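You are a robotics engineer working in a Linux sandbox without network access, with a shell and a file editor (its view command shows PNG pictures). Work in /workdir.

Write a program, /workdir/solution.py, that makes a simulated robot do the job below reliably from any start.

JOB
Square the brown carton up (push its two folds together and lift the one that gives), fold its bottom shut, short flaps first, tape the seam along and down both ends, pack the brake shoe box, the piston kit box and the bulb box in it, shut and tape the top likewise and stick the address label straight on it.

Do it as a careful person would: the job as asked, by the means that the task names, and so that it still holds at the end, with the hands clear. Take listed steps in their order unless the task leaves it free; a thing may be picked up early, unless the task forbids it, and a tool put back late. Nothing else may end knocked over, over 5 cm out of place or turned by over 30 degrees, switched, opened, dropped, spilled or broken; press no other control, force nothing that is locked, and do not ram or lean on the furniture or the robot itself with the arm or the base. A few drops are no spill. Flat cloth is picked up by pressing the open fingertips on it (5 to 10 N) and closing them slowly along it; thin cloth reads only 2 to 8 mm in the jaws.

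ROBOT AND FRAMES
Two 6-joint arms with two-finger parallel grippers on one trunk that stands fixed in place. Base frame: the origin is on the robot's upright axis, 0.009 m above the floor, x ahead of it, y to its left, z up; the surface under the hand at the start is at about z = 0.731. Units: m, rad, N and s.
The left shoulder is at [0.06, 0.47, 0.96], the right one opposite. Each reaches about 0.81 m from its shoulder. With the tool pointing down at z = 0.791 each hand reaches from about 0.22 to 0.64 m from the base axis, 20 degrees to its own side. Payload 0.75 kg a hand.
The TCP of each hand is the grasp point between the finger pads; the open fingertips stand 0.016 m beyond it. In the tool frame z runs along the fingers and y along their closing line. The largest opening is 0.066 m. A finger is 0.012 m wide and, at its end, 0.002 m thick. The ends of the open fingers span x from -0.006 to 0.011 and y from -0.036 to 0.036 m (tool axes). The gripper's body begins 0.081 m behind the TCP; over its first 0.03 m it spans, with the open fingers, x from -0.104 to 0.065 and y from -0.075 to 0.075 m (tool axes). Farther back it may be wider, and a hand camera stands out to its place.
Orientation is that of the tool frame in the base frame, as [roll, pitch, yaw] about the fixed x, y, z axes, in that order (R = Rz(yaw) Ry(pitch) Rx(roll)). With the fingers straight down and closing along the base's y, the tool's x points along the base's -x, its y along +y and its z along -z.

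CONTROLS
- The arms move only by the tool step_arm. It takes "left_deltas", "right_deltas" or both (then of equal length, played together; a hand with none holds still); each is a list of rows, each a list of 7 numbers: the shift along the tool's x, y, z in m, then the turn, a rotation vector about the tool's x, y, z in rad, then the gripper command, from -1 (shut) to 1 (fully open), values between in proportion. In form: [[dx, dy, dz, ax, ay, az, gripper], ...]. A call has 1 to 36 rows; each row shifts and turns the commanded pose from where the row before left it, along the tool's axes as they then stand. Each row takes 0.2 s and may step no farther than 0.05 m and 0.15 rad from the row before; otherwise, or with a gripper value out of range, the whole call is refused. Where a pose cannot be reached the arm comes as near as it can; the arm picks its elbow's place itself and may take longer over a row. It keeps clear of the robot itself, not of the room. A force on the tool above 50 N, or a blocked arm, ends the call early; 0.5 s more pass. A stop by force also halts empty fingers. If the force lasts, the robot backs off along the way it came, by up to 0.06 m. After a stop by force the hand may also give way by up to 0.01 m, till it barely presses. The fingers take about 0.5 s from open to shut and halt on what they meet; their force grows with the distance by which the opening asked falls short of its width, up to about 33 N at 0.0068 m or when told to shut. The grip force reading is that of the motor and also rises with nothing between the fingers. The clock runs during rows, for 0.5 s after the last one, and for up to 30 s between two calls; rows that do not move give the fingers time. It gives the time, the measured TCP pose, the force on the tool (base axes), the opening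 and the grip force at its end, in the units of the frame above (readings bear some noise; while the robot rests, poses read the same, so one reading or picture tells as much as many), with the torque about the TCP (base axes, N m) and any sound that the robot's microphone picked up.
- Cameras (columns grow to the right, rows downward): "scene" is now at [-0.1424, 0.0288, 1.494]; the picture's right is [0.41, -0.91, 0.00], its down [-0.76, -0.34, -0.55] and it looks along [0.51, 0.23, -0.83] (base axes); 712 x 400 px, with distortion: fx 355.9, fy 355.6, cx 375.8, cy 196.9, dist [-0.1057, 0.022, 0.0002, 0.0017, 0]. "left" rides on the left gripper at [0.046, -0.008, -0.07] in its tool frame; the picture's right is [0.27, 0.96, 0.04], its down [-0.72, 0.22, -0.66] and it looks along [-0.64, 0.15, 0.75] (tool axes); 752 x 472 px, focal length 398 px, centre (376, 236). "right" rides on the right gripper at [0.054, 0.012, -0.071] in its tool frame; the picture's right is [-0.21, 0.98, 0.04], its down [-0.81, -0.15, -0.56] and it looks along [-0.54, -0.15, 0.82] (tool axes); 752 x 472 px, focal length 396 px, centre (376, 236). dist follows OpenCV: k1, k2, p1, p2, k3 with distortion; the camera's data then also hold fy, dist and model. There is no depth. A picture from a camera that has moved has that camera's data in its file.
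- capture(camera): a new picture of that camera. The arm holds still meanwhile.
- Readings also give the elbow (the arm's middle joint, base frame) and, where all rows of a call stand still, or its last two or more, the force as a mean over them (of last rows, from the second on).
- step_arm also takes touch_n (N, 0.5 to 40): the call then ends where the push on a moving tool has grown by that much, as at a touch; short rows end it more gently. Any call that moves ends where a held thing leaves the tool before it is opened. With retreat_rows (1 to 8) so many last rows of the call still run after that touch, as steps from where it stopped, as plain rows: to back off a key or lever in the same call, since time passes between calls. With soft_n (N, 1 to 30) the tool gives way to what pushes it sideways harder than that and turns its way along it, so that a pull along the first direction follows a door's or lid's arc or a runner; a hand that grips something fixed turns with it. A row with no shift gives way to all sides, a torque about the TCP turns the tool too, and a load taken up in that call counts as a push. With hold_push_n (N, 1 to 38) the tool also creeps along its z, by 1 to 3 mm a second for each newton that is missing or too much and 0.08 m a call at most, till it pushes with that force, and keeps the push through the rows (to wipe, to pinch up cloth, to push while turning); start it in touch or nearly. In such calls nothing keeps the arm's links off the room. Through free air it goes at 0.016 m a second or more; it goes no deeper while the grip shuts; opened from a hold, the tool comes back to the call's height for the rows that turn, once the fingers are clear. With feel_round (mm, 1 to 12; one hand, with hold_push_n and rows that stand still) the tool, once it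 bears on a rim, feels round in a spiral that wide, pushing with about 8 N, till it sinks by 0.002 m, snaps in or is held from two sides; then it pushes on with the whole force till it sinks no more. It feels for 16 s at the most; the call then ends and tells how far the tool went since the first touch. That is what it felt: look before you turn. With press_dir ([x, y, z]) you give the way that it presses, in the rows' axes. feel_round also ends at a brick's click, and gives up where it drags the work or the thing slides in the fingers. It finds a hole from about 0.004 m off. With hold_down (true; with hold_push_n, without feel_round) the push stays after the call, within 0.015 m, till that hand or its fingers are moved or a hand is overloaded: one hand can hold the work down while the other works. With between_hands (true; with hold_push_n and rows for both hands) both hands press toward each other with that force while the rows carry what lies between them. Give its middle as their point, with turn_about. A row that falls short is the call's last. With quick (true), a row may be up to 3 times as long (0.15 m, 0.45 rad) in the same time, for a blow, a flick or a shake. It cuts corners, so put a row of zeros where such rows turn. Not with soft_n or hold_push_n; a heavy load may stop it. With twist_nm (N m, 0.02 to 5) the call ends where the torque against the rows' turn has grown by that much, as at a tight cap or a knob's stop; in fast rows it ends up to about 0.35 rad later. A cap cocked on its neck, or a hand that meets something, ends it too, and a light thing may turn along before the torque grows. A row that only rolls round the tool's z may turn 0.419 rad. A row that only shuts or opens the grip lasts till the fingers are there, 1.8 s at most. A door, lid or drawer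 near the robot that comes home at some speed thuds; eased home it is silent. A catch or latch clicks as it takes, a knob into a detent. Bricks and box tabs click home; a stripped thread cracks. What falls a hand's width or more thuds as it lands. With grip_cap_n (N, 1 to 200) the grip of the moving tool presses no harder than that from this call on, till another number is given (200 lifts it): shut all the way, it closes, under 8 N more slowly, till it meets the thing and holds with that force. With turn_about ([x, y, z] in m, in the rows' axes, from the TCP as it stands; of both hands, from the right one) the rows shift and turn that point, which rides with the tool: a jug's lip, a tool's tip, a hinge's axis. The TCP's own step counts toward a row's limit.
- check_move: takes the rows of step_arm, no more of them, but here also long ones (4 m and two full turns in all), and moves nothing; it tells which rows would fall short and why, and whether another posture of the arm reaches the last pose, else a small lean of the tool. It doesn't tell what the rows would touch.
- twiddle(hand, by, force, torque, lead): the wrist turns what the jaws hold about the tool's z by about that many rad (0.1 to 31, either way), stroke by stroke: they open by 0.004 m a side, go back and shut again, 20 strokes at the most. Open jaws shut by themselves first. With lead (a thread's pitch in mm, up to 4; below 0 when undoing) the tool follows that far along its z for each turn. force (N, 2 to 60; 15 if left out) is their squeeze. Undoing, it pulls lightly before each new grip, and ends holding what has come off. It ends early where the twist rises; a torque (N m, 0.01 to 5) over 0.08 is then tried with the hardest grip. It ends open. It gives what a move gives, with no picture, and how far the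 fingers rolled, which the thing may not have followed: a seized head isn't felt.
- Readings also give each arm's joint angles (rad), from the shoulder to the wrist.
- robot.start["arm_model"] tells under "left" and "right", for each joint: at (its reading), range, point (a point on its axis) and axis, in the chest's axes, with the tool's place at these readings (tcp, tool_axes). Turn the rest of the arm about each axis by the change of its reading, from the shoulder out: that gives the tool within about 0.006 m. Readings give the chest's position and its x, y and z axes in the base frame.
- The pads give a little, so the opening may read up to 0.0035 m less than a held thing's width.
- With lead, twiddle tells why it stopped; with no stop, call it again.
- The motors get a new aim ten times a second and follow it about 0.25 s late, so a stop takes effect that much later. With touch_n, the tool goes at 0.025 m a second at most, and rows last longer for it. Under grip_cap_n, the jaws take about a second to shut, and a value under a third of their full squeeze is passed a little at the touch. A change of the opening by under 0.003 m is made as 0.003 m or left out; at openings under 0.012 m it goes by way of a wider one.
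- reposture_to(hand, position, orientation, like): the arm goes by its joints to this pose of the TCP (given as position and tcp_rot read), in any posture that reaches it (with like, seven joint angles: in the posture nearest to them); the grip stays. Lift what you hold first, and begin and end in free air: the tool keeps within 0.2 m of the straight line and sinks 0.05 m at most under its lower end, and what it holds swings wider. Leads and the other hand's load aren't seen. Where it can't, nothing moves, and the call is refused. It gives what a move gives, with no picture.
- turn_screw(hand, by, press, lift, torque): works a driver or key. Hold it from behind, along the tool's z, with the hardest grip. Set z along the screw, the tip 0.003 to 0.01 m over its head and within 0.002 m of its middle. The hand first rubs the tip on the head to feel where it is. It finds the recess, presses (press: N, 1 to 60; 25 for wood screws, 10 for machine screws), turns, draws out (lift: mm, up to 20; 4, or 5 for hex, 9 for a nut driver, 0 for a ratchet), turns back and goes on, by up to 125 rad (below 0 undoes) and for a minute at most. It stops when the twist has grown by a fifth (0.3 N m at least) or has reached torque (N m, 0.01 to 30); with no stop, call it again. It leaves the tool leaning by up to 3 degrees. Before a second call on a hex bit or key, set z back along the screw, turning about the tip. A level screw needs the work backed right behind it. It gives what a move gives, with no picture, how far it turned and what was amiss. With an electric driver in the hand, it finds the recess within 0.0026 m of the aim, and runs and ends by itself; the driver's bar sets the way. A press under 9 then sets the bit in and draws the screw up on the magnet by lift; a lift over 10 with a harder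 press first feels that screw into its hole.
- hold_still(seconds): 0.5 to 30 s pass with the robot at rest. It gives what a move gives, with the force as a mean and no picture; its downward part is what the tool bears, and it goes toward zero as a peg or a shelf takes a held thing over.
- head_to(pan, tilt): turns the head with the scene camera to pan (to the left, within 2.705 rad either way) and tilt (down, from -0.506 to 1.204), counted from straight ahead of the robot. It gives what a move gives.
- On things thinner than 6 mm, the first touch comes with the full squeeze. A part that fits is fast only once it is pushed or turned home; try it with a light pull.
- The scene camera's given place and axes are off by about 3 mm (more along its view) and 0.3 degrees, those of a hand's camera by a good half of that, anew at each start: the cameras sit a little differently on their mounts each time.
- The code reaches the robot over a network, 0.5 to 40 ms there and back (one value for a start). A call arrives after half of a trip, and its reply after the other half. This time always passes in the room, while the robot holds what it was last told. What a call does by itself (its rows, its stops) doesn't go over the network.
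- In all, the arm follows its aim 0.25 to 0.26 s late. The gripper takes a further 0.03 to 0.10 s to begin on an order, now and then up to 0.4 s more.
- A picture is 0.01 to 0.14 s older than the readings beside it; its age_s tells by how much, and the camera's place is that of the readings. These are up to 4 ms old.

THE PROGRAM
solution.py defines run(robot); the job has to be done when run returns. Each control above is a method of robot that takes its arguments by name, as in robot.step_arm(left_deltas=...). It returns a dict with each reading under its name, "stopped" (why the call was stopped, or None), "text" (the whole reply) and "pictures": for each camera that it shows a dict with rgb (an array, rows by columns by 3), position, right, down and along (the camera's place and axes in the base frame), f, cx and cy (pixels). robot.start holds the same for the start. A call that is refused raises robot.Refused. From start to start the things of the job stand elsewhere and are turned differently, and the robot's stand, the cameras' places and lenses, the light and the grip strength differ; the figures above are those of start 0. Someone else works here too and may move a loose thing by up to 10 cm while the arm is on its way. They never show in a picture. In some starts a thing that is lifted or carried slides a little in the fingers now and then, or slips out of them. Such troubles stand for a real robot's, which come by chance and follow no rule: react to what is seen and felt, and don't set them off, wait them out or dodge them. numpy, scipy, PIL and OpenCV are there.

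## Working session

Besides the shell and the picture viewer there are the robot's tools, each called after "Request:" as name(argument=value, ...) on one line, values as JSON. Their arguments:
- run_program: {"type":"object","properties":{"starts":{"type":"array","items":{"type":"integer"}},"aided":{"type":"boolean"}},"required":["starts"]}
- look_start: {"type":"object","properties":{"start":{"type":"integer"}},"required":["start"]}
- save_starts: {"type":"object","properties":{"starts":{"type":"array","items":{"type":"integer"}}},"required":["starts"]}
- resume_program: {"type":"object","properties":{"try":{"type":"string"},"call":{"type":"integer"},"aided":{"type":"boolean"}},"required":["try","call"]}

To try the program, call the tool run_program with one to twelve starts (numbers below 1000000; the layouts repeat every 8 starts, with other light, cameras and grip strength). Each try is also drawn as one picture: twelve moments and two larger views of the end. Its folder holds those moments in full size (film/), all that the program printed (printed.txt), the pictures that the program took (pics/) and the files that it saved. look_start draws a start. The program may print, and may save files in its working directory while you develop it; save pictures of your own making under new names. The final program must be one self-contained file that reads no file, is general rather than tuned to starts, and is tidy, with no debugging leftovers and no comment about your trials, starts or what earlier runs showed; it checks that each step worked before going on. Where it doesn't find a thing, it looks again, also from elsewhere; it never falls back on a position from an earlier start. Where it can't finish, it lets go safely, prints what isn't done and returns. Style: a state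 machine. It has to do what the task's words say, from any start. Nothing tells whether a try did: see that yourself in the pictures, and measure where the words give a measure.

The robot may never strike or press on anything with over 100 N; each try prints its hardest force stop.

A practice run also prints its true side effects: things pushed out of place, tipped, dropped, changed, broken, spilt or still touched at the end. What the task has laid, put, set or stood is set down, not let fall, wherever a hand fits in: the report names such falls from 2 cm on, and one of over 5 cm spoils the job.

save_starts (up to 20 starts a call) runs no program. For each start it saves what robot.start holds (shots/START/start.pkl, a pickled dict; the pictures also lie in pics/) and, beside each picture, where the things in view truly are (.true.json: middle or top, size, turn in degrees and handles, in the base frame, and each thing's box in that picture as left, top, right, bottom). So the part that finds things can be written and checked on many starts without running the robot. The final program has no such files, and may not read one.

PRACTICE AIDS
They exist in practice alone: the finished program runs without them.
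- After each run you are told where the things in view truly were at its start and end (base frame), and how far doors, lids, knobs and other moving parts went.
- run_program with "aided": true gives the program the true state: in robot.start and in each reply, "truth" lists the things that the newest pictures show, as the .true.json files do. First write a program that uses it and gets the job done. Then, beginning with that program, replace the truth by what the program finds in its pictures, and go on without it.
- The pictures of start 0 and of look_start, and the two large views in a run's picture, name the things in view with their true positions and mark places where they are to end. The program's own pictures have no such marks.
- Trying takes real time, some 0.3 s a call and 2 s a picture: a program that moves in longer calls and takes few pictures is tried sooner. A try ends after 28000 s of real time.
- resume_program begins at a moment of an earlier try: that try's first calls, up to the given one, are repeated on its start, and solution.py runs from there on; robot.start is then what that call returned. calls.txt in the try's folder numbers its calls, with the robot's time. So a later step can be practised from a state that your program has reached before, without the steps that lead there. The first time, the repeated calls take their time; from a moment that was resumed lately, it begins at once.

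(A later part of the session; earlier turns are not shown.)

```bash
cd /workdir && sed -n 1,420p p/d_job.py
```

```text
# ---------------------------------------------------------------- the job

PARK = {hand: Pose(vec(0.33, -0.35 * SIDE[hand], 1.12), axes(-Z, -X)) for hand in HANDS}
VIEWPOINTS = ((0, 55, 0, 0.36), (-35, 55, 10, 0.3), (-30, 65, 80, 0.3), (0, 75, 130, 0.3), (20, 60, 60, 0.22), (35, 55, -10, 0.3),
              (30, 65, -80, 0.3), (0, 75, -130, 0.3), (-20, 60, -60, 0.22))
STAND_PLACE = ((0.385, 0.03), (-0.11, 0.03), (rad(-66), 0.05))
FOLDING_DRIFT = vec(0.002, -0.005, 0, rad(3))
WORK_PLACE = ((0.395, 0.03), (-0.115, 0.024), (rad(-66), 0.04))
REST_PLACE = ((0.38, 0.05), (-0.08, 0.08), (rad(-75), 0.2))
PACK_PLACE = ((0.35, 0.05), (-0.04, 0.06), (rad(-90), 0.17))
FOLD_SPANS = ((0, 0.053), (0.01, 0.036), (-0.01, 0.036), (0.018, 0.02), (-0.018, 0.02))
SHIFTING = (0, 13, 13, 0.033), (0, 13, 13, 0)
GUN_ALOFT, GUN_HANGING = rad([0, 0, 70, 0, 110]), rad([4, 0, 90, 90, 12, -100])
CREASED = (48, 87, 40, 87)
SQUEEZE, CROSSING, MOST_DROOP_DEG = 13, 0.23, 50
STEPS = ('square the carton up', 'shut and tape the bottom', 'pack the boxes', 'shut and tape the top', 'stick the label on')
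SHUTTING = ('true_up', 'fold_short', 'fold_far', 'fold_near', 'hold_flaps', 'take_gun', 'right_gun', 'tape', 'check_tape')
STEP_BACK = {**dict.fromkeys(SHUTTING, 'check_place'), 'square': 'check_square', 'put_gun': 'check_tape', 'fetch_box': 'pick_box', 'place_box': 'pick_box'}


def clamp(middle, yaw, roll_deg, dips_deg, clearance, gap=0.043):
    """Both hands' fingertips on the end walls; they hold only while the dips stay under about 16 degrees."""
    along = level(yaw)
    up, poses = turn(along, rad(roll_deg)) @ Z, {}
    for hand, dip in zip(HANDS, rad(dips_deg)):
        inward = -SIDE[hand] * along
        spot = middle - inward * (LENGTH / 2 + CARD + clearance + 0.006 * abs(sin(dip)))
        poses[hand] = fingertips(spot, axes(inward * cos(dip) - up * sin(dip), -up), gap)
    return poses


def pinch(carton, hand, side, angle_deg, gap=None):
    """The hand at its own end of a long flap that stands at that angle."""
    flap = carton.flap(side, rad(angle_deg))
    inward = -SIDE[hand] * carton.R[:, 0]
    R = axes(inward * cos(rad(22)) - flap.R[:, 2] * sin(rad(22)), -flap.R[:, 2])
    return fingertips(flap.at(0, 0, 0.048) - inward * (LENGTH / 2 - 0.022), R, gap)


def on_edge(flap, R):
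    """The shut hand with the back of its lower finger on a flap's edge."""
    return Pose(flap.at(0, -CARD / 2, FLAP) + R @ vec(0.007, 0.0065 * np.sign(R[2, 1]), -0.003), R, 0)


def on_near_flap(carton, angle_deg, off=0.0):
    R = axes(dipped(carton.R[:, 1], 45 + angle_deg / 7), -carton.R[:, 0])
    return fingertips(carton.flap(NEAR, rad(angle_deg)).at(0.026, -CARD / 2 - off, 0.056), R, 0)


def on_far_flap(carton, angle_deg, off=0.0, gap=0.0, lean_deg=14):
    """The left hand's far finger on the far flap; as the jaws open, the other one passes over the seam."""
    u, flap = carton.R[:, 0], carton.flap(FAR, rad(angle_deg))
    return fingertips(flap.at(0.05, -CARD / 2 - off, 0.049), turn(u, rad(-lean_deg)) @ axes(dipped(u, 62), -Z), gap, x=0.009, y=gap / 2 + 0.001)


def gun_grip(gun, gap=None, hold=GUN_PICK):
    """The right hand on the handle, a little askew if the wrist could not turn far enough otherwise."""
    grip = Pose(gun.p, gun.R) @ hold
    return roomiest('right', [Pose(grip.p, turn(Z, skew) @ grip.R, gap) for skew in rad([0, 4, -4, 8, -8])], [])


def gun_raised(gun, share, hold):
    """The way up from the table: an arc about the gun's head, which may stay down as it swivels in the jaws, then straight on."""
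    angle, arm = min(1.6 * share ** 2, rad(MOST_DROOP_DEG)), GUN_ROLLER[0] - GUN_PIVOT[0]
    return gun_grip(gun, None, hold).moved(arm * (gun.R[:, 0] * (1 - cos(angle)) + Z * (sin(angle) + 1.6 * share ** 2 - angle)))


def gun_at(lid, along, height, lean_deg):
    """The gun's pose for a place of the roller, leaning the way it travels. At steep leans it also tilts, to keep the wrist off the deck."""
    lid = lid @ nudge(vec(0, 0, 0, -rad(np.interp(lean_deg, [50, 70], [0, 6])), 0, 0), -Z * 0.01)
    R = lid.R @ turn(Y, -rad(lean_deg)) @ np.column_stack([-Z, X, -Y])
    return Pose(lid.at(along, 0, height) - R @ GUN_ROLLER, R)


def steepest_lean(lid, height):
    """The farther the handle leans at the left end, the less the roller's push pries the jaws open."""
    def margin(lean_deg):
        pose = gun_at(lid, -LENGTH / 2 - CARD - ROLLER_RADIUS, height, lean_deg) @ GUN_GRIP
        return min(0.005, room('right', pose, []), spare_reach('right', pose) - 0.045)
    return max(range(78, 58, -2), key=margin)


def steady(lid, up):
    """The left hand on the lid's far corner, out of the gun's way."""
    away = lid.R @ level(rad(124))
    return fingertips(lid.at(-0.097, 0.058, up), axes(dipped(-away, 55), np.cross(Z, away)), 0)


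def viewing(hand, target, aside_deg, dip_deg, roll_deg, away):
    """The hand pose from which its camera sees a target above the fingers."""
    sight = dipped(level(heading(target - SHOULDER[hand]) + SIDE[hand] * rad(aside_deg)), dip_deg)
    R = turn(sight, SIDE[hand] * rad(roll_deg)) @ axes(sight, -Z) @ turn(Y, rad(28))
    return Pose(target - sight * away - R @ vec(0.05, 0, -0.07), R, WIDE)


def box_grip(box, way, lean_deg, from_end, bite, dip_deg):
    """The left hand across a box, dipped along it one way or the other and leaning toward the robot."""
    (length, width, height), along = box.size, box.R[:, 0] * way * np.sign(box.R[:, 0] @ level(rad(-80)))
    lean = rad(lean_deg) * np.sign(np.cross(Z, along) @ (box.p - SHOULDER['left']))
    jut = (bite + width / 2 * abs(sin(lean))) * np.tan(lean)
    top = Pose(box.p + along * (length / 2 - from_end) + Z * height, turn(along, lean))
    gap = width * cos(lean) + abs(jut) + 0.016
    return top @ fingertips(-Z * bite - np.cross(Z, along) * jut / 2, axes(dipped(along, dip_deg), -along), min(gap, WIDE), x=0)


def box_slot(carton, slot, box, height):
    """The left hand with a box at a height over its place: slots 1 and -1 are at the carton's ends, 0 between them."""
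    w, (from_end, bite, dip_deg) = carton.R[:, 1], box.hold
    lean, aside, across = mix((rad(12), -0.03, 0.012), (rad(18) * slot, 0.059 * slot, 0.069 - from_end), np.interp(height, [0.075, CROSSING], [1, 0]))
    spot = carton.at(aside, across, 0.009 - HEIGHT / 2 + height + box.size[2] - bite + abs(sin(lean)) * box.size[1] / 2)
    return fingertips(spot, turn(w, -lean) @ axes(dipped(w, dip_deg), -w), x=0)


class Job:
    """A state machine: each state is a method that does one step, checks it and names the next state."""

    def __init__(self, robot):
        self.arms = Arms(robot)
        self.eyes = Eyes(robot, self.arms)
        self.state = 'survey'
        self.upright = False
        self.table = self.carton = self.gun = self.label = None
        self.boxes, self.other_stances = [], []
        self.gun_place = self.taken_at = self.set_at = None
        self.failed, self.troubles, self.steps_done = None, Counter(), 0

    def run(self):
        while self.state != 'done':
            checkpoint(self)  #D
            try:
                self.state = getattr(self, self.state)()
            except (Trouble, self.arms.robot.Refused) as trouble:
                print(f'{self.state}: {trouble}')
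                note(f'TROUBLE {trouble}')  #D
                self.troubles[self.state] += 1
                self.failed = self.failed if self.state == 'recover' else self.state
                self.state = 'recover' if self.troubles['recover'] < 4 else 'give_up'
        checkpoint(self)  #D

    def recover(self):
        """Frees and parks the hands, and goes back far enough to try the failed step again."""
        arms, clear = self.arms, PARK['left'].p[2] - 0.08
        has_gun = arms.load['right'][1] and arms.width('right') > 0.015
        if self.failed in ('fold_far', 'fold_near'):
            arms.jaws('left', 0.03)
        ways_out = [('right', 0.04, clear), ('left', 0 if self.taken_at else 0.04, clear)]
        for hand, back, height in [('left', 0.04, clear), ('right', 0, clear + 0.12)] if has_gun else ways_out:
            arms.withdraw(hand, back, height)
            arms.swing(**{hand: arms.aim[hand] * (0.3, 1, 1, 1, 1, 1)})
        if has_gun:
            self.put_gun()
        arms.swing(**PARK)
        if self.failed != 'lay_label':
            self.let_go()
        return STEP_BACK.get(self.failed, self.failed) if self.troubles[self.failed] < 4 else 'give_up'

    def let_go(self):
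        """Puts what the left hand holds back where it was taken, and opens the hand."""
        arms, grip, self.taken_at = self.arms, self.taken_at, None
        if grip and arms.gap['left'] == 0 and (arms.width('left') > 0.02 or not self.boxes):
            grip = replace(grip, gap=None)
            arms.swing(left=grip.back(0.05).moved(Z * 0.06))
            arms.line(0.008, left=grip)
            arms.jaws('left', arms.width('left') + 0.014)
            arms.line(left=grip.back(0.09))
            arms.swing(left=PARK['left'])
        arms.jaws('left', WIDE)

    def give_up(self):
        with suppress(Trouble, self.arms.robot.Refused):
            self.let_go()
        print('Not done: ' + '; '.join(STEPS[self.steps_done:]))
        return 'done'

    def look(self):
        self.carton = self.eyes.follow(self.carton, *self.other_stances)
        return self.carton

    def inspect(self, hand, thing, away=0.24):
        """Looks at a thing closely with a hand's camera."""
        poses = [viewing(hand, thing.p, 0, dip_deg, 0, away) for dip_deg in (70, 60, 50, 40, 33)]
        self.arms.swing(**{hand: roomiest(hand, poses, self.blocks() + self.carton.blocks(), 0.02)})
        return self.eyes.follow(thing, camera=hand)

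    def rests_on(self, hand, pose):
        miss = self.arms.pose(hand).p - pose.p
        return abs(miss[2]) < 0.006 and norm(miss) < 0.02

    def blocks(self, but=None):
        return [block for thing in (self.gun, self.label, *self.boxes) if thing is not but for block in thing.blocks()]

    def survey(self):
        arms, eyes = self.arms, self.eyes
        eyes.face(attempt=self.troubles['survey'])
        for hand in HANDS:
            arms.take_up(hand)
        arms.swing(**PARK)
        views = [eyes.view()]
        carton = eyes.find_carton(views[0])
        for hand in HANDS:
            for viewpoint in VIEWPOINTS:
                pose = viewing(hand, carton.at(SIDE[hand] * 0.06, 0, 0), *viewpoint)
                if spare_reach(hand, pose) > 0.02 and joint_room(best_posture(hand, [pose])) > 0.1:
                    arms.swing(**{hand: pose})
                    views.append(eyes.view(hand))
            arms.swing(**{hand: PARK[hand]})
        views.append(eyes.view())
        self.carton, shares = eyes.calibrate(views, carton)
        log('shares', I_(np.array(shares) * 100))  #D
        require(min(shares[0], shares[-1], np.median(shares)) > 0.55, 'the pictures of the flat carton do not agree')
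        eyes.face()
        self.table, self.gun, self.label, self.boxes = eyes.find_rest(self.carton)
        return 'square'

    def square(self):
        """Pushes the folds together, lifts the right one and takes it well past upright, since the card springs back."""
        arms, carton, blocks = self.arms, self.look(), self.blocks()
        u, foot = carton.R[:, 0], carton.wall(NEAR).at(0, -CARD / 2, 0)

        def at_fold(hand, along, height, tilt_deg, aside, gap):
            outward = SIDE[hand] * u
            spot = foot + outward * LENGTH / 2 + u * along + np.cross(Z, u) * aside + Z * height
            return fingertips(spot, axes(dipped(-outward, 90 - tilt_deg), outward), gap, x=-0.004)

        spans = {hand: max(FOLD_SPANS, key=lambda span: min(0.003, room(hand, at_fold(hand, along, 0.008, 22, *span), blocks)))
                 for hand, along in zip(HANDS, (-0.005, WIDTH + 0.005))}

        def left(angle_deg, slide, off=0.0, up=0.0):
            along, height = np.interp(angle_deg, [24, 78], [-0.005, slide]), np.interp(angle_deg, [14, 24, 50, 100], [0.003, 0.011, 0.018, 0.022])
            return at_fold('left', along - off, height + up, np.interp(angle_deg, [18, 40, 65, 102], [18, 30, 37, 57]), *spans['left'])

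        def right(angle_deg, slide, off=0.0, up=0.0):
            along, height = WIDTH * level(rad(angle_deg))[:2] + 0.002 * level(rad(angle_deg / 2))[:2]
            along += np.interp(angle_deg, [24, 78], [-0.008, slide])
            tilt_deg = np.interp(angle_deg, [60, 90, 105, 135], [25, 10, 0, -12]) - np.interp(off, [0, 0.011], [0, 5])
            return at_fold('right', along + off, CARD + height + up, tilt_deg, *spans['right'])

        slide = max(np.arange(0.06, 0.151, 0.01), key=lambda slide: min(0.005, room('left', left(102, slide, 0.012), blocks), room('right', right(135, slide), [])))
        log(spans, slide)  #D

        def opened(angle_deg, share=1.0, hands=HANDS, behind=0.0):
            angle = rad(angle_deg)
            push = share * np.interp(angle_deg, [12, 24, 50], [20, 10, 7])
            force = -u * (push * cos(angle) + 1.5 * sin(angle)) - Z * push * sin(angle)
            brace = -u * (force @ u) - Z * np.interp(angle_deg, [12, 18], [5, 0])
            poses = {'left': (left(angle_deg, slide), brace), 'right': (right(angle_deg, slide - behind), force)}
            return {hand: arms.pressing(hand, *poses[hand]) for hand in hands}

        arms.swing(left=[left(0, 0, 0, 0.08), left(102, slide)], right=right(2.7, 0, 0.011, 0.07))
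        self.eyes.confirm(carton)
        arms.line(0.01, left(0, 0), right(2.7, 0, 0.011), rest=2)
        arms.line(0.005, **opened(2.7, 0, ['left']))
        self.other_stances, up = [carton.varied(vec(*u * slide, 0, rad(81), 0, 0, 0, 0, 0))], 0
        for off in (0.007, 0.003, -0.002):
            up += 0.7 * (right(2.7, 0).p - arms.pose('right').p)[2]
            arms.line(0.005, right=right(2.7, 0, off, up))
        arms.sweep(lambda s: opened(2.7, s), 10)
        arms.sweep(lambda s: opened(2.7 + 12.3 * s), 7)
        note('up')  #D
        arms.sweep(lambda s: opened(15 + 65 * s), 30)
        note('80')  #D
        behind = (left(80, slide).p - arms.pose('left').p) @ u
        arms.sweep(lambda s: opened(80 + 22 * s, behind=behind * s), 12)
        note('102', 'scene', behind)  #D
        arms.line(0.004, left(102, slide, 0.012))
        note('off')  #D
        arms.line(0.01, left(102, slide, 0.03, 0.06))
        arms.line(0.025, left(40, slide, 0.17, 0.2))
        note('gone')  #D
        arms.sweep(lambda s: opened(102 + 34 * s, hands=['right'], behind=behind), 16)
        note('136')  #D
        arms.sweep(lambda s: {'right': right(136 - 30 * s, slide - behind, 0, 0.035 * s)}, 14, rest=4)
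        arms.line(0.025, right=right(60, slide, 0, 0.12))
        arms.swing(**PARK)
        require(self.look().shape[0] > rad(60), 'the carton has sprung back')
        return 'check_square'

    def check_square(self):
        if self.look().shape[0] < rad(10):
            return 'square'
        require(self.carton.shape[0] > rad(60), 'the carton is only half open')
        self.steps_done, self.other_stances = 1, []
        return 'stand'

    def stand(self):
        self.carry(STAND_PLACE, (0, 13, 13, 0.033), (-90, -8, -13, 0.012), self.work_needs)
        return 'true_up'

    def true_up(self):
        """Squeezes the ends square, as the short flaps jam in a tube that is a few degrees out."""
        arms, carton = self.arms, self.look()

        def hands(clearance, up=0.0):
            poses = clamp(carton.at(0, 0, 0.01 + up), heading(carton.R[:, 0]), 0, (10, 10), clearance, WIDE)
            return {hand: replace(pose, R=turn(Z, rad(2)) @ pose.R) for hand, pose in poses.items()}

        arms.swing(**hands(0.04, 0.1))
        arms.line(**hands(0.015))
        arms.line(0.003, **hands(0))
        arms.line(0.003, **{hand: arms.pressing(hand, pose, -SIDE[hand] * carton.R[:, 0] * 8) for hand, pose in hands(0).items()}, rest=3)
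        note('true')  #D
        arms.line(0.003, **hands(0))
        arms.line(0.005, **hands(0.02))
        arms.line(**hands(0.04, 0.1))
        arms.swing(**PARK)
        self.carton = replace(carton, shape=vec(np.pi / 2, *carton.shape[1:]))
        return 'fold_short'

    def work_needs(self, carton):
        carton = carton if self.upright else carton.varied(FOLDING_DRIFT)
        holding = [steady(carton.lid(), 0.03), on_far_flap(carton, 90, 0, 0.052, 0)]
        turning = [] if self.upright else [clamp(carton.at(0, -0.035, 0), heading(carton.R[:, 0]), 60, (12, 12), 0.015)['left']]
        taping = gun_at(carton.lid(), -0.125, -0.025, 72).moved(Y * 0.03) @ GUN_GRIP
        return [('left', pose) for pose in holding + turning] + [('right', taping)]

    def free_place(self, carton, place, needs):
        """The carton set down as near to a place as leaves room for it and for the hands' poses that needs() lists."""
        blocks = self.blocks()
        wish, play = np.array(place).T
        foot = np.min(carton.corners()[:, 2])
        carton = carton.varied(vec(*wish[:2] - carton.p[:2], self.table.p[2] - foot, wish[2] - heading(carton.R[:, 0])))

        def merit(change):
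            moved = carton.varied(change)
            hull, = moved.blocks()
            margins = [min(distance(hull, block), distance(block, hull)) - 0.02 * (place is PACK_PLACE) for block in blocks]
            margins.append((moved.p - self.table.p) @ self.table.R[:, 0] - 0.025)
            margins += [room(hand, pose, blocks) for hand, pose in needs(moved)]
            return -np.sum(np.exp(np.array(margins) / -0.006)) - 50 * norm(change * (1, 1, 1, 0.15)) ** 2

        steps = np.linspace(-1, 1, 7)
        return carton.varied(max((np.insert(play * (x, y, yaw), 2, 0) for x in steps for y in steps for yaw in steps[::3]), key=merit))

    def carry(self, place, first, last, needs=lambda carton: []):
        """Takes the carton between both hands and sets it down near a place, rolled as the hands roll.

        first and last hold the hands' roll, their two dips and the grip's height over the carton's middle."""
        arms, carton = self.arms, self.look()
        if self.other_stances and carton.R[2] @ self.other_stances[0].R[2] > 0.9:
            first, last = SHIFTING
        quarter = turn(carton.R[:, 0], rad(last[0] - first[0]))
        lever = Z * first[3] + quarter[2] * last[3]
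        corners = carton.corners() - carton.p - lever
        goal = self.free_place(replace(carton, R=quarter @ carton.R), place, lambda moved: [
            *needs(moved), *clamp(moved.at(*carton.R.T @ lever), heading(moved.R[:, 0]), last[0], last[1:3], 0.01).items()])

        def hands(s, clearance, lift=0.0, squeeze=0):
            middle, yaw, roll, *dips = mix(*[(end.at(*carton.R.T @ lever), heading(end.R[:, 0]), *grip[:3])
                                             for end, grip in ((carton, first), (goal, last))], s)
            middle[2] = self.table.p[2] + lift - np.min(corners @ turn(carton.R[:, 0], rad(roll - first[0]))[2])
            poses = clamp(middle, yaw, roll, dips, clearance)
            return {hand: arms.pressing(hand, pose, squeeze * (Z / 10 - SIDE[hand] * level(yaw))) for hand, pose in poses.items()} if squeeze else poses

        arms.swing(**{hand: [hands(0, 0.04, 0.1)[hand], hands(0.5, 0)[hand], hands(1, 0)[hand]] for hand in HANDS})
        self.eyes.confirm(carton)
        self.other_stances = [goal]
        arms.line(**hands(0, 0.012))
        arms.line(0.004, **hands(0, 0))
        arms.line(0.003, **hands(0, 0, 0, SQUEEZE), rest=2)
        note('squeezed', None)  #D
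        arms.line(0.006, **hands(0, 0, 0.022, SQUEEZE))
        note('lifted')  #D
        arms.sweep(lambda s: hands(s, 0, 0.022, SQUEEZE), 24)
        note('moved')  #D
        arms.line(0.005, **hands(1, 0, 0, SQUEEZE))
        arms.line(0.004, **hands(1, 0))
        arms.line(0.005, **hands(1, 0.015, 0.002))
        arms.line(**hands(1, 0.03, 0.14))
        arms.swing(**PARK)
        require(self.look().R[2] @ goal.R[2] > 0.9, 'the carton has not turned over')
        require(self.carton.near(goal, 0.02, 7), 'the carton has not come to its place')
        self.other_stances, self.set_at = [], goal

    def fold_short(self):
        """The fingers' backs bear down on the flaps' edges, since a level push would buckle the tube; the flaps spring back by half."""
        arms, carton = self.arms, self.look()
        u, w = carton.R[:, 0], carton.R[:, 1]

        def push(angle_deg, force=0.0, off=0.0):
            dip_deg, twist_deg, skew_deg = (np.interp(angle_deg, [0, 30, 65, 100, 130], keys)
                                            for keys in ([0, 21, 34, 45, 68], [0, 0, 30, 48, 42], [10, 12, 14, 10, 0]))
            poses = {}
            for hand, side, inward in (('left', LEFT, turn(Z, -rad(skew_deg)) @ u), ('right', RIGHT, -u)):
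                R = axes(dipped(inward, dip_deg), dipped(inward, dip_deg - 90) * np.tan(rad(twist_deg)) - w)
                pose = on_edge(carton.flap(side, rad(angle_deg)), R).moved(Z * off)
                poses[hand] = arms.pressing(hand, pose, dipped(inward, dip_deg + 69) * force)
            return poses

        stops = (0, 30, 65, 100, 122 if self.upright else 130, 60)
        arms.swing(**{hand: [push(angle_deg, 0, 0.05 * (angle_deg == 0))[hand] for angle_deg in stops] for hand in HANDS})
        self.eyes.confirm(carton)
        arms.line(**push(0, 0, 0.012))
        arms.line(0.004, **push(0, 1.5))
        for a, b in zip(stops, stops[1:]):
            arms.sweep(lambda s: push(a + (b - a) * s, 2.5) if b > a else push(a + (b - a) * s, 0, 0.012 * s), 11)
            note(b)  #D
            require(max(norm(arms.lag(hand)) for hand in HANDS) < 0.024, 'a short flap is jammed')
        arms.line(**push(30, 0, 0.06))
        arms.swing(**PARK)
        self.carton = carton.folded(0, 65, 0, 65)
        self.look()  #D
        return 'fold_far'

    def fold_far(self):
        arms, carton = self.arms, self.look()
        lid, start = carton.lid(), carton.flap_deg(FAR)
        u, w = carton.R[:, 0], carton.R[:, 1]

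        def hold(up):
            return fingertips(lid.at(-0.052 - 0.15 * min(up, 0.06), 0.012, up - 0.016), turn(u, rad(14)) @ axes(dipped(-u, 67), -w), WIDE, y=0.035)

        def roll(a, b):
            arms.sweep(lambda s: {'left': pinch(carton, 'left', FAR, a + (b - a) * s)}, 1 + int(abs(b - a) / 4))

        grip = pinch(carton, 'left', FAR, start, 0.04)
        arms.swing(left=[grip.back(0.08).moved(Z * 0.03), grip, pinch(carton, 'left', FAR, 80)], right=hold(0.14))
        arms.line(left=grip.back(0.05))
        arms.line(left=grip, right=hold(0.06 if start < 25 else 0.14))
        require(0.002 < arms.jaws('left', 0, 15) < 0.007, 'the jaws have missed the far flap')
        if start < 25:
```

```bash
cd /workdir && sed -n 420,771p p/d_job.py
```

```text
        if start < 25:
            arms.line(0.005, right=hold(0))
        note('held')  #D
        roll(start, 44)
        note('44')  #D
        arms.line(0.01, right=hold(0.14))
        roll(44, 78)
        note('78')  #D
        arms.swing(right=PARK['right'])
        roll(78, 60)
        self.carton = carton.folded(carton.flap_deg(NEAR), 87, 58, 87)
        return 'fold_near'

    def fold_near(self):
        """A finger's back bears down on the flap's edge, so that the carton neither slides nor tips; then the far flap is let go."""
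        arms, carton = self.arms, self.look()
        u, w = carton.R[:, 0], carton.R[:, 1]

        def push(angle_deg, share=0.0, off=0.0):
            R = axes(dipped(w, np.interp(angle_deg, [0, 25, 90], [0, 21, 33])), -u)
            force = w * np.interp(angle_deg, [0, 25], [2, 0]) - Z * np.interp(angle_deg, [20, 45, 90], [7, 5.5, 5])
            return arms.pressing('right', on_edge(carton.flap(NEAR, rad(angle_deg)), R).moved(Z * off), force * share)

        arms.swing(right=[push(0, 0, 0.05), push(45), push(90)])
        arms.line(right=push(0, 0, 0.012))
        arms.line(0.004, right=push(0, 1))
        note('on')  #D
        for a in (0, 45):
            arms.sweep(lambda s: {'right': push(a + 45 * s, 1)}, 14)
            note(a + 45, 'scene', I_(1000 * (arms.pose('right').p - push(a + 45).p) @ carton.R))  #D
            require(norm(arms.pose('right').p - push(a + 45).p) < 0.016, 'the near flap is jammed')
        arms.sweep(lambda s: {'right': push(90 - 45 * s, 0, 0.015 * s)}, 9)
        arms.line(right=push(30, 0, 0.05))
        held, crease = arms.goal('left'), carton.flap(FAR, 0).p
        arms.sweep(lambda s: {'left': nudge(vec(0, 0, 0, *u * rad(-22 * s)), crease) @ held}, 6)
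        arms.jaws('left', 0.03)
        arms.line(left=arms.goal('left').back(0.07))
        arms.line(left=arms.goal('left').moved(Z * 0.06))
        self.carton = carton.folded(*CREASED)
        return 'hold_flaps'

    def hold_flaps(self):
        """Both long flaps are pressed shut at once; the left hand then spreads its fingers over the seam, which frees the right."""
        arms, carton = self.arms, self.look()

        def push(s, force, off=0.0):
            angles = np.interp(s, [0, 0.9], [CREASED[NEAR] - 4, 90]), np.interp(s, [0, 1], [CREASED[FAR] - 4, 90])
            poses = on_near_flap(carton, angles[0], off), on_far_flap(carton, angles[1], off)
            return {hand: arms.pressing(hand, pose, carton.flap(side, rad(angle)).R[:, 1] * force)
                    for hand, side, angle, pose in zip(HANDS[::-1], (NEAR, FAR), angles, poses)}

        arms.swing(**{hand: [push(0, 0, 0.012)[hand].back(0.06), push(1, 0)[hand]] for hand in HANDS})
        arms.line(**push(0, 0, 0.012))
        arms.line(0.005, **push(0, 1))
        arms.sweep(lambda s: push(s, 1.5 + 3.5 * s), 13)
        arms.line(0.004, right=push(1, 9)['right'])
        note('shut', 'scene', *[I_(1000 * (arms.pose(hand).p - push(1, 0)[hand].p) @ carton.R) for hand in HANDS])  #D
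        require(all(self.rests_on(*item) for item in push(1, 0).items()), 'the long flaps have not come down on the short ones')
        self.carton = carton.folded(90, 90, 90, 90)
        require(self.look().near(carton, 0.015, 7), 'the carton has slid away under the hands')
        carton = self.carton
        spread = on_far_flap(carton, 90, 0, 0.052, 0)
        arms.sweep(lambda s: {'left': arms.pressing('left', on_far_flap(carton, 90, 0, spread.gap * s), -Z * 5)}, 8)
        note('open', 'scene', I_(1000 * (arms.pose('left').p - on_far_flap(carton, 90, 0, 0.052).p) @ carton.R))  #D
        arms.line(0.004, left=arms.pressing('left', spread, -Z * 14))
        note('pressed', 'scene', I_(1000 * (arms.pose('left').p - spread.p) @ carton.R))  #D
        require(self.rests_on('left', spread), 'the long flaps are not held shut')
        arms.line(0.01, right=arms.pose('right').back(0.05).moved(carton.R[:, 0] * 0.02))
        arms.swing(right=arms.aim['right'] - vec(0.6, 0.1, 0, 0, 0, 0))
        arms.swing(right=PARK['right'])
        return 'take_gun'

    def take_gun(self):
        arms, gun = self.arms, self.eyes.follow(self.gun)
        arms.swing(right=gun_grip(gun, 0.034).back(0.2))
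        arms.line(right=gun_grip(gun).back(0.09))
        gun = self.eyes.confirm(gun, 'right', 0.015)
        grip = gun_grip(gun)
        arms.line(right=grip.back(0.05))
        arms.line(0.01, right=grip, rest=2)
        note('around', None)  #D
        require(0.015 < arms.jaws('right', 0) < 0.025, 'the jaws have missed the handle of the tape gun')
        if not (self.gun_place and gun.near(self.gun, 0.03, 15)):
            self.gun_place = self.gun = gun
        arms.load['right'] = (GUN_GRIP.inverse().at(*GUN_BALANCE), GUN_WEIGHT)
        arms.sweep(lambda s: {'right': gun_raised(gun, s, GUN_PICK)}, 22)
        require(arms.width('right') > 0.015, 'the tape gun has slipped out')
        return 'right_gun'

    def swing_gun(self, *poses):
        """Takes the gun to the first of the poses; it is turned high up, since it may hang low."""
        target = best_posture('right', list(poses))
        for roll in (self.arms.aim['right'][5], target[5]):
            self.arms.swing(right=vec(*GUN_ALOFT, roll))
        self.arms.swing(right=list(poses))

    def right_gun(self):
        """Its weight may have swivelled the gun in the jaws: the hand turns back while the gun's side rests against the carton."""
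        arms, carton = self.arms, self.look()
        beside = Pose(carton.at(LENGTH / 2 + CARD + GUN_THICKNESS / 2, -0.02, 0), turn(Z, np.pi / 2) @ carton.R)

        def right(droop, off=0.0, up=0.0):
            gun = gun_at(beside, 0, up, 10).moved(carton.R[:, 0] * off)
            return gun @ (swivel(-rad(MOST_DROOP_DEG + 15) * droop) @ GUN_GRIP)

        self.swing_gun(right(1, 0.07, 0.04), right(0))
        arms.line(0.01, right=right(1, 0.005))
        note('beside', 'right')  #D
        arms.sweep(lambda s: {'right': right(1 - s)}, 20, rest=3)
        note('righted', 'right')  #D
        arms.line(right=right(0, 0.015, 0.01))
        arms.line(right=right(0, 0.02, 0.1))
        for bend in (1, -1):
            arms.swing(right=GUN_HANGING * (1, 1, 1, 1, bend, 1))
        return 'tape'

    def tape(self):
        """Rolls up the right end, along the seam and down the left end, and tips the gun onto its blade to cut."""
        arms, carton = self.arms, self.look()
        lid, u = carton.lid(), carton.R[:, 0]
        end, top = LENGTH / 2 + CARD + ROLLER_RADIUS, ROLLER_RADIUS
        bias, now = np.zeros(2), [end + 0.03, 0.03, -30, 0, 0]
        arms.swing(right=[gun_at(lid, *key) @ GUN_GRIP for key in (now[:3], (end, -0.04, -58), (0, 0, 10), (-end, -0.04, 60))])
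        held = arms.pose('right') @ GUN_GRIP.inverse()
        found, share = refine(self.eyes.view(), HeldGun(held.p, held.R))
        seen(HeldGun(held.p, held.R), found, share)  #D
        require(share > 0.1 and abs(found.shape) < rad(12), 'the tape gun does not hang straight in the jaws')

        def at(along, height, lean_deg, push_u, push_z):
            along, height = vec(along, height) + bias
            return {'right': arms.pressing('right', gun_at(lid, along, height, lean_deg) @ GUN_GRIP, u * push_u + Z * push_z, lid.at(along, 0, height))}

        def roll(*key, step=0.005, rest=1, feel=None):
            count = 1 + int(max(norm(np.subtract(key, now)[:2]) / step, abs(key[2] - now[2]) / 3))
            arms.sweep(lambda s: at(*mix(now, key, s)), count, rest)
            now[:] = key
            roller = lid.R.T @ ((arms.pose('right') @ GUN_GRIP.inverse()).at(*GUN_ROLLER) - lid.p)
            TAPE.append(f"{I_([key[0]*1000, key[1]*1000])}>{I_(roller * 1000 - vec(key[0], 0, key[1]) * 1000)}{'!' * (arms.width('right') > 0.02)}{''.join(w[0] for w in ' '.join(SPY.snd).split())}"); SPY.snd = []  #D
            if feel is not None:
                bias[feel] = roller[2 * feel] - key[feel]
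                require(abs(bias[feel]) < 0.02, 'the roller does not find the carton')

        roll(end + 0.015, -0.041, -58, 0, 0, step=0.015)
        for height in (-0.041, -0.038, -0.022, -0.003):
            roll(end, height, -58, -4.5, 0, rest=3, feel=0)
        roll(end + 0.002, top + 0.008, -45, 0, 0)
        bias[0] /= 2
        for along in (0.101, 0.086):
            roll(along + 0.002, top + 0.008, 5, 0, 0)
            roll(along, top, 5, 0, -6, rest=3, feel=1)
        roll(0.07, top, 5, 0, -8, feel=1)
        arms.line(0.01, left=arms.pose('left').moved(Z * 0.04 - u * 0.01))
        arms.swing(left=steady(lid, 0.03))
        arms.line(0.005, left=arms.pressing('left', steady(lid, 0), -Z * 16))
        note('hold')  #D
        for along, lean_deg in ((0, 10), (-0.06, 20), (-0.103, 30)):
            roll(along, top, lean_deg, 0, -9, feel=1)
            note('try')  #D
        bias[:] = bias[1] * vec(1, 0.3)
        roll(-end - 0.006, top, 50, 0, -1)
        roll(-end - 0.006, -0.013, steepest_lean(lid, -0.013), 0, 0)
        for height in (-0.013, -0.016, -0.031, -0.05):
            roll(-end, height, steepest_lean(lid, height), 5.5, 0, rest=3, feel=0)
        note('end', 'scene', now[2])  #D
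        roll(-end, -0.05, 30, 3, 0, rest=3)
        roll(-end - 0.025, -0.05, 25, 0, 0)
        roll(-end - 0.04, 0.06, 15, 0, 0, step=0.012)
        roll(0.1, 0.1, 0, 0, 0, step=0.02)
        arms.line(0.01, left=steady(lid, 0.05))
        return 'put_gun'

    def put_gun(self):
        """Between its two uses the gun lies a little aside if it is in the way; in the end it is back in its place."""
        arms, aside = self.arms, np.clip(np.vstack(self.gun_place.blocks())[:, 1].max() + 0.34, 0, 0.04)
        self.gun = self.gun_place if self.upright else self.gun_place.varied(vec(0, -aside, 0, 0))
        arms.swing(left=PARK['left'])
        self.swing_gun(gun_raised(self.gun, 1, GUN_GRIP))
        arms.sweep(lambda s: {'right': gun_raised(self.gun, 1 - s, GUN_GRIP)}, 22, rest=2)
        arms.jaws('right', 0.034)
        arms.line(right=gun_grip(self.gun).back(0.2))
        arms.swing(right=PARK['right'])
        return 'check_tape'

    def check_tape(self):
        arms, lid = self.arms, self.look().lid()
        on_top = tape_runs(self.eyes.view(), lid.at(-0.102, 0, 0), lid.at(0.102, 0, 0), lid.R[:, 1])
        edges = {hand: lid.at(SIDE[hand] * (LENGTH / 2 + CARD), 0, 0) for hand in HANDS}
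        arms.swing(**{hand: viewing(hand, edges[hand] - Z * 0.03, aside_deg, 38, 0, 0.22) for hand, aside_deg in zip(HANDS, (0, 50))})
        on_ends = [tape_runs(self.eyes.view(hand), edge - Z * 0.01, edge - Z * 0.032, lid.R[:, 1]) for hand, edge in edges.items()]
        arms.swing(**PARK)
        require(on_top and all(on_ends), 'the tape does not run along the whole seam and down both ends')
        self.steps_done += 1
        return 'take_label' if self.upright else 'tip_over'

    def tip_over(self):
        self.carry(REST_PLACE, (60, 12, 12, 0), (-30, 12, 12, 0.03),
                   lambda carton: clamp(carton.at(0, -0.036, -0.026), heading(carton.R[:, 0]), 80, (12, 12), 0.01).items())
        return 'set_upright'

    def set_upright(self):
        def needs(carton):
            carton = replace(carton, R=carton.R * (1, -1, -1))
            return [('left', box_slot(carton, -1, self.boxes[0], height)) for height in (0.075, CROSSING)]

        self.carry(PACK_PLACE, (80, 12, 12, 0.036), (-10, 13, 13, 0.026), needs)
        self.carton = Carton(self.carton.p, self.carton.R * (1, -1, -1), vec(np.pi - self.carton.shape[0], 0, 0, 0, 0, np.pi / 2))
        self.upright = True
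        return 'pick_box'

    def pick_box(self):
        """Takes the nearest box; one that cannot be taken as it must be held in the carton is first brought closer."""
        if not self.boxes:
            self.steps_done = 3
            return 'shift'
        arms, carton = self.arms, self.look()
        self.boxes = sorted((self.eyes.follow(box, masks=carton.solids()) for box in self.boxes), key=lambda box: box.p[0])
        box = self.boxes[0]
        blocks = self.blocks(but=box) + carton.blocks()
        direct = [(way, lean, *box.hold) for lean in range(0, 7 if box.size[1] > 0.048 else 13, 2) for way in (1, -1)]
        by_end = [(way, lean, box.size[0] - 0.022, 0.013, dip) for lean in range(0, 29, 2) for dip in (65, 80, 55, 45) for way in (1, -1)]
        grips = {manner: box_grip(box, *manner) for manner in direct + by_end}
        manner = max(grips, key=lambda key: min(0.001, room('left', grips[key], blocks), spare_reach('left', grips[key].back(0.1)) - 0.006))
        log('room', room('left', box_grip(box, *manner), blocks), manner)  #D
        arms.swing(left=[grips[manner].back(0.1) @ nudge(vec(0, 0, 0, 0, rad(11), 0), -Z * HAND), grips[manner]])
        box = self.boxes[0] = self.eyes.confirm(box, 'left', 0.02)
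        grip = box_grip(box, *manner)
        arms.line(left=grip.back(0.05))
        arms.line(0.01, left=grip, rest=2)
        note('around', None)  #D
        require(abs(arms.jaws('left', 0, 8.5) - box.size[1]) < 0.009, f'the jaws have missed the {box.name}')
        self.taken_at = grip
        note('grip', 'left')  #D
        if manner not in direct:
            return 'fetch_box'
        arms.line(0.008, left=arms.goal('left').back(0.03).moved(Z * 0.04))
        note('lifted', 'left')  #D
        return 'place_box'

    def fetch_box(self):
        """Slides the held box to the nearest free spot at which it can be taken for packing."""
        arms, box, grip = self.arms, self.boxes[0], self.arms.goal('left')
        blocks = self.blocks(but=box) + self.carton.blocks()

        def merit(change):
            way = [box.varied(change * s).solids()[0] for s in (0.2, 0.4, 0.6, 0.8, 1)]
            moved = box.varied(change)
            margins = [min(distance(hull, block), distance(block, hull)) for hull in way for block in blocks]
            margins += [room('left', box_grip(moved, 1, 0, *box.hold), blocks), (moved.p - self.table.p) @ self.table.R[:, 0] - 0.05]
            return min(*margins, 0.01) - 0.01 * norm(change * (1, 1, 1, 0.1))

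        change = max((vec(x, y, 0, 0) for x in np.arange(-0.24, 0.01, 0.03) for y in np.arange(-0.06, 0.13, 0.03)), key=merit)
        log('fetch', change, merit(change))  #D
        arms.line(0.008, left=grip.moved(change[:3] + Z * 0.002))
        arms.jaws('left', WIDE)
        self.boxes[0], self.taken_at = box.varied(change), None
        arms.line(0.01, left=arms.goal('left').back(0.09))
        arms.swing(left=PARK['left'])
        return 'pick_box'

    def place_box(self):
        arms, carton, box = self.arms, self.look(), self.boxes[0]
        slot = (0, -1, 1)[len(self.boxes) - 1]
        outside = box_slot(carton, slot, box, CROSSING).moved(carton.R @ vec(-0.22, 0.05, 0))

        def move(a, b, count, rest=1):
            arms.sweep(lambda s: {'left': box_slot(carton, slot, box, a + (b - a) * s)}, count, rest)

        def check(most_lag):
            require(abs(arms.width('left') - box.size[1]) < 0.009, f'the {box.name} has slipped')
            require(norm(arms.lag('left')) < most_lag, f'the {box.name} has caught on something')
            self.eyes.confirm(carton)

        arms.swing(left=outside)
        arms.line(left=box_slot(carton, slot, box, CROSSING))
        check(0.014)
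        note('over', 'left')  #D
        move(CROSSING, 0.04, 16)
        check(0.014)
        move(0.04, 0, 8, 3)
        check(0.022)
        note('down', 'left')  #D
        arms.jaws('left', arms.width('left') + 0.009)
        self.boxes, self.taken_at = self.boxes[1:], None
        move(0, CROSSING, 18)
        arms.line(left=outside)
        arms.swing(left=PARK['left'])
        return 'pick_box'

    def shift(self):
        """Brings the carton to where both hands can fold and tape it."""
        self.carry(WORK_PLACE if self.upright else STAND_PLACE, *SHIFTING, self.work_needs)
        return self.next_fold()

    def next_fold(self):
        if min(self.carton.flap_deg(LEFT), self.carton.flap_deg(RIGHT)) < 45:
            return 'fold_short' if self.upright else 'true_up'
        return 'fold_far' if self.carton.flap_deg(NEAR) < 30 else 'hold_flaps'

    def check_place(self):
        """After a trouble in folding or taping: the flaps have sprung back, and the carton may have been moved."""
        self.carton = self.carton.sprung_back()
        return self.next_fold() if self.look().near(self.set_at, 0.025, 12) else 'shift'

    def take_label(self):
        arms, carton = self.arms, self.look()
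        self.label = label = self.inspect('left', self.eyes.follow(self.label, masks=carton.solids()))
        along = label.R[:, 0]
        grips = [fingertips(label.at(0.014 - LABEL_LENGTH / 2, 0, 0), axes(dipped(turn(Z, skew) @ along, 18), turn(Z, skew) @ label.R[:, 1] * way), 0.02, x=0)
                 for skew in rad([0, -12, -24]) for way in (1, -1)]
        grip = max(grips, key=lambda grip: min(0.01, *(room('left', grip.back(back), carton.blocks()) for back in (0, 0.06, 0.12))))
        arms.swing(left=[grip.back(0.06).moved(Z * 0.1), grip])
        arms.line(left=grip.back(0.04))
        note('before', 'left')  #D
        arms.line(0.006, left=grip)
        arms.jaws('left', 0)
        self.taken_at = grip = replace(grip, gap=0)
        arms.line(0.006, left=grip.back(0.085).moved(Z * 0.025))
        arms.line(0.01, left=grip.back(0.135).moved(Z * 0.1))
        note('pulled', 'left')  #D
        return 'lay_label'

    def lay_label(self):
        """Sets the label's drooping end on the lid and brings the pinched end down in an arc."""
        arms, lid = self.arms, self.look().lid()
        u, R = lid.R[:, 0], lid.R @ turn(Y, rad(4)) @ self.label.R.T @ self.taken_at.R

        def left(angle_deg, gap=0.0):
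            return fingertips(lid.at(LABEL_LENGTH / 2 - 0.1 * cos(rad(angle_deg)), 0, 0.005 + 0.1 * sin(rad(angle_deg))), R, gap, x=0)

        arms.swing(left=left(35).moved(Z * 0.04))
        note('over', 'left')  #D
        arms.line(0.01, left=left(35).moved(Z * 0.01))
        arms.sweep(lambda s: {'left': left(35 * (1 - s))}, 15)
        arms.jaws('left', 0.008)
        self.taken_at = None
        arms.line(0.004, left=left(0, 0.008).moved(-u * 0.03))
        arms.line(left=left(0, 0.008).moved(-u * 0.08 + Z * 0.08))
        return 'rub_label'

    def rub_label(self):
        arms, lid = self.arms, self.look().lid()
        spots = [fingertips(lid.at(along, 0, 0), axes(dipped(lid.R[:, 0], 42), -Z), 0.04, x=0.009) for along in np.linspace(0.047, -0.047, 6)]
        arms.swing(left=spots[-1].moved(Z * 0.06))
        for spot in spots:
            arms.line(left=spot.moved(Z * 0.012))
            arms.line(0.006, left=arms.pressing('left', spot, -Z * 9), rest=2)
            arms.line(0.01, left=spot.moved(Z * 0.015))
        arms.line(left=spots[-1].moved(Z * 0.08))
        arms.swing(**PARK)
        return 'done'
```

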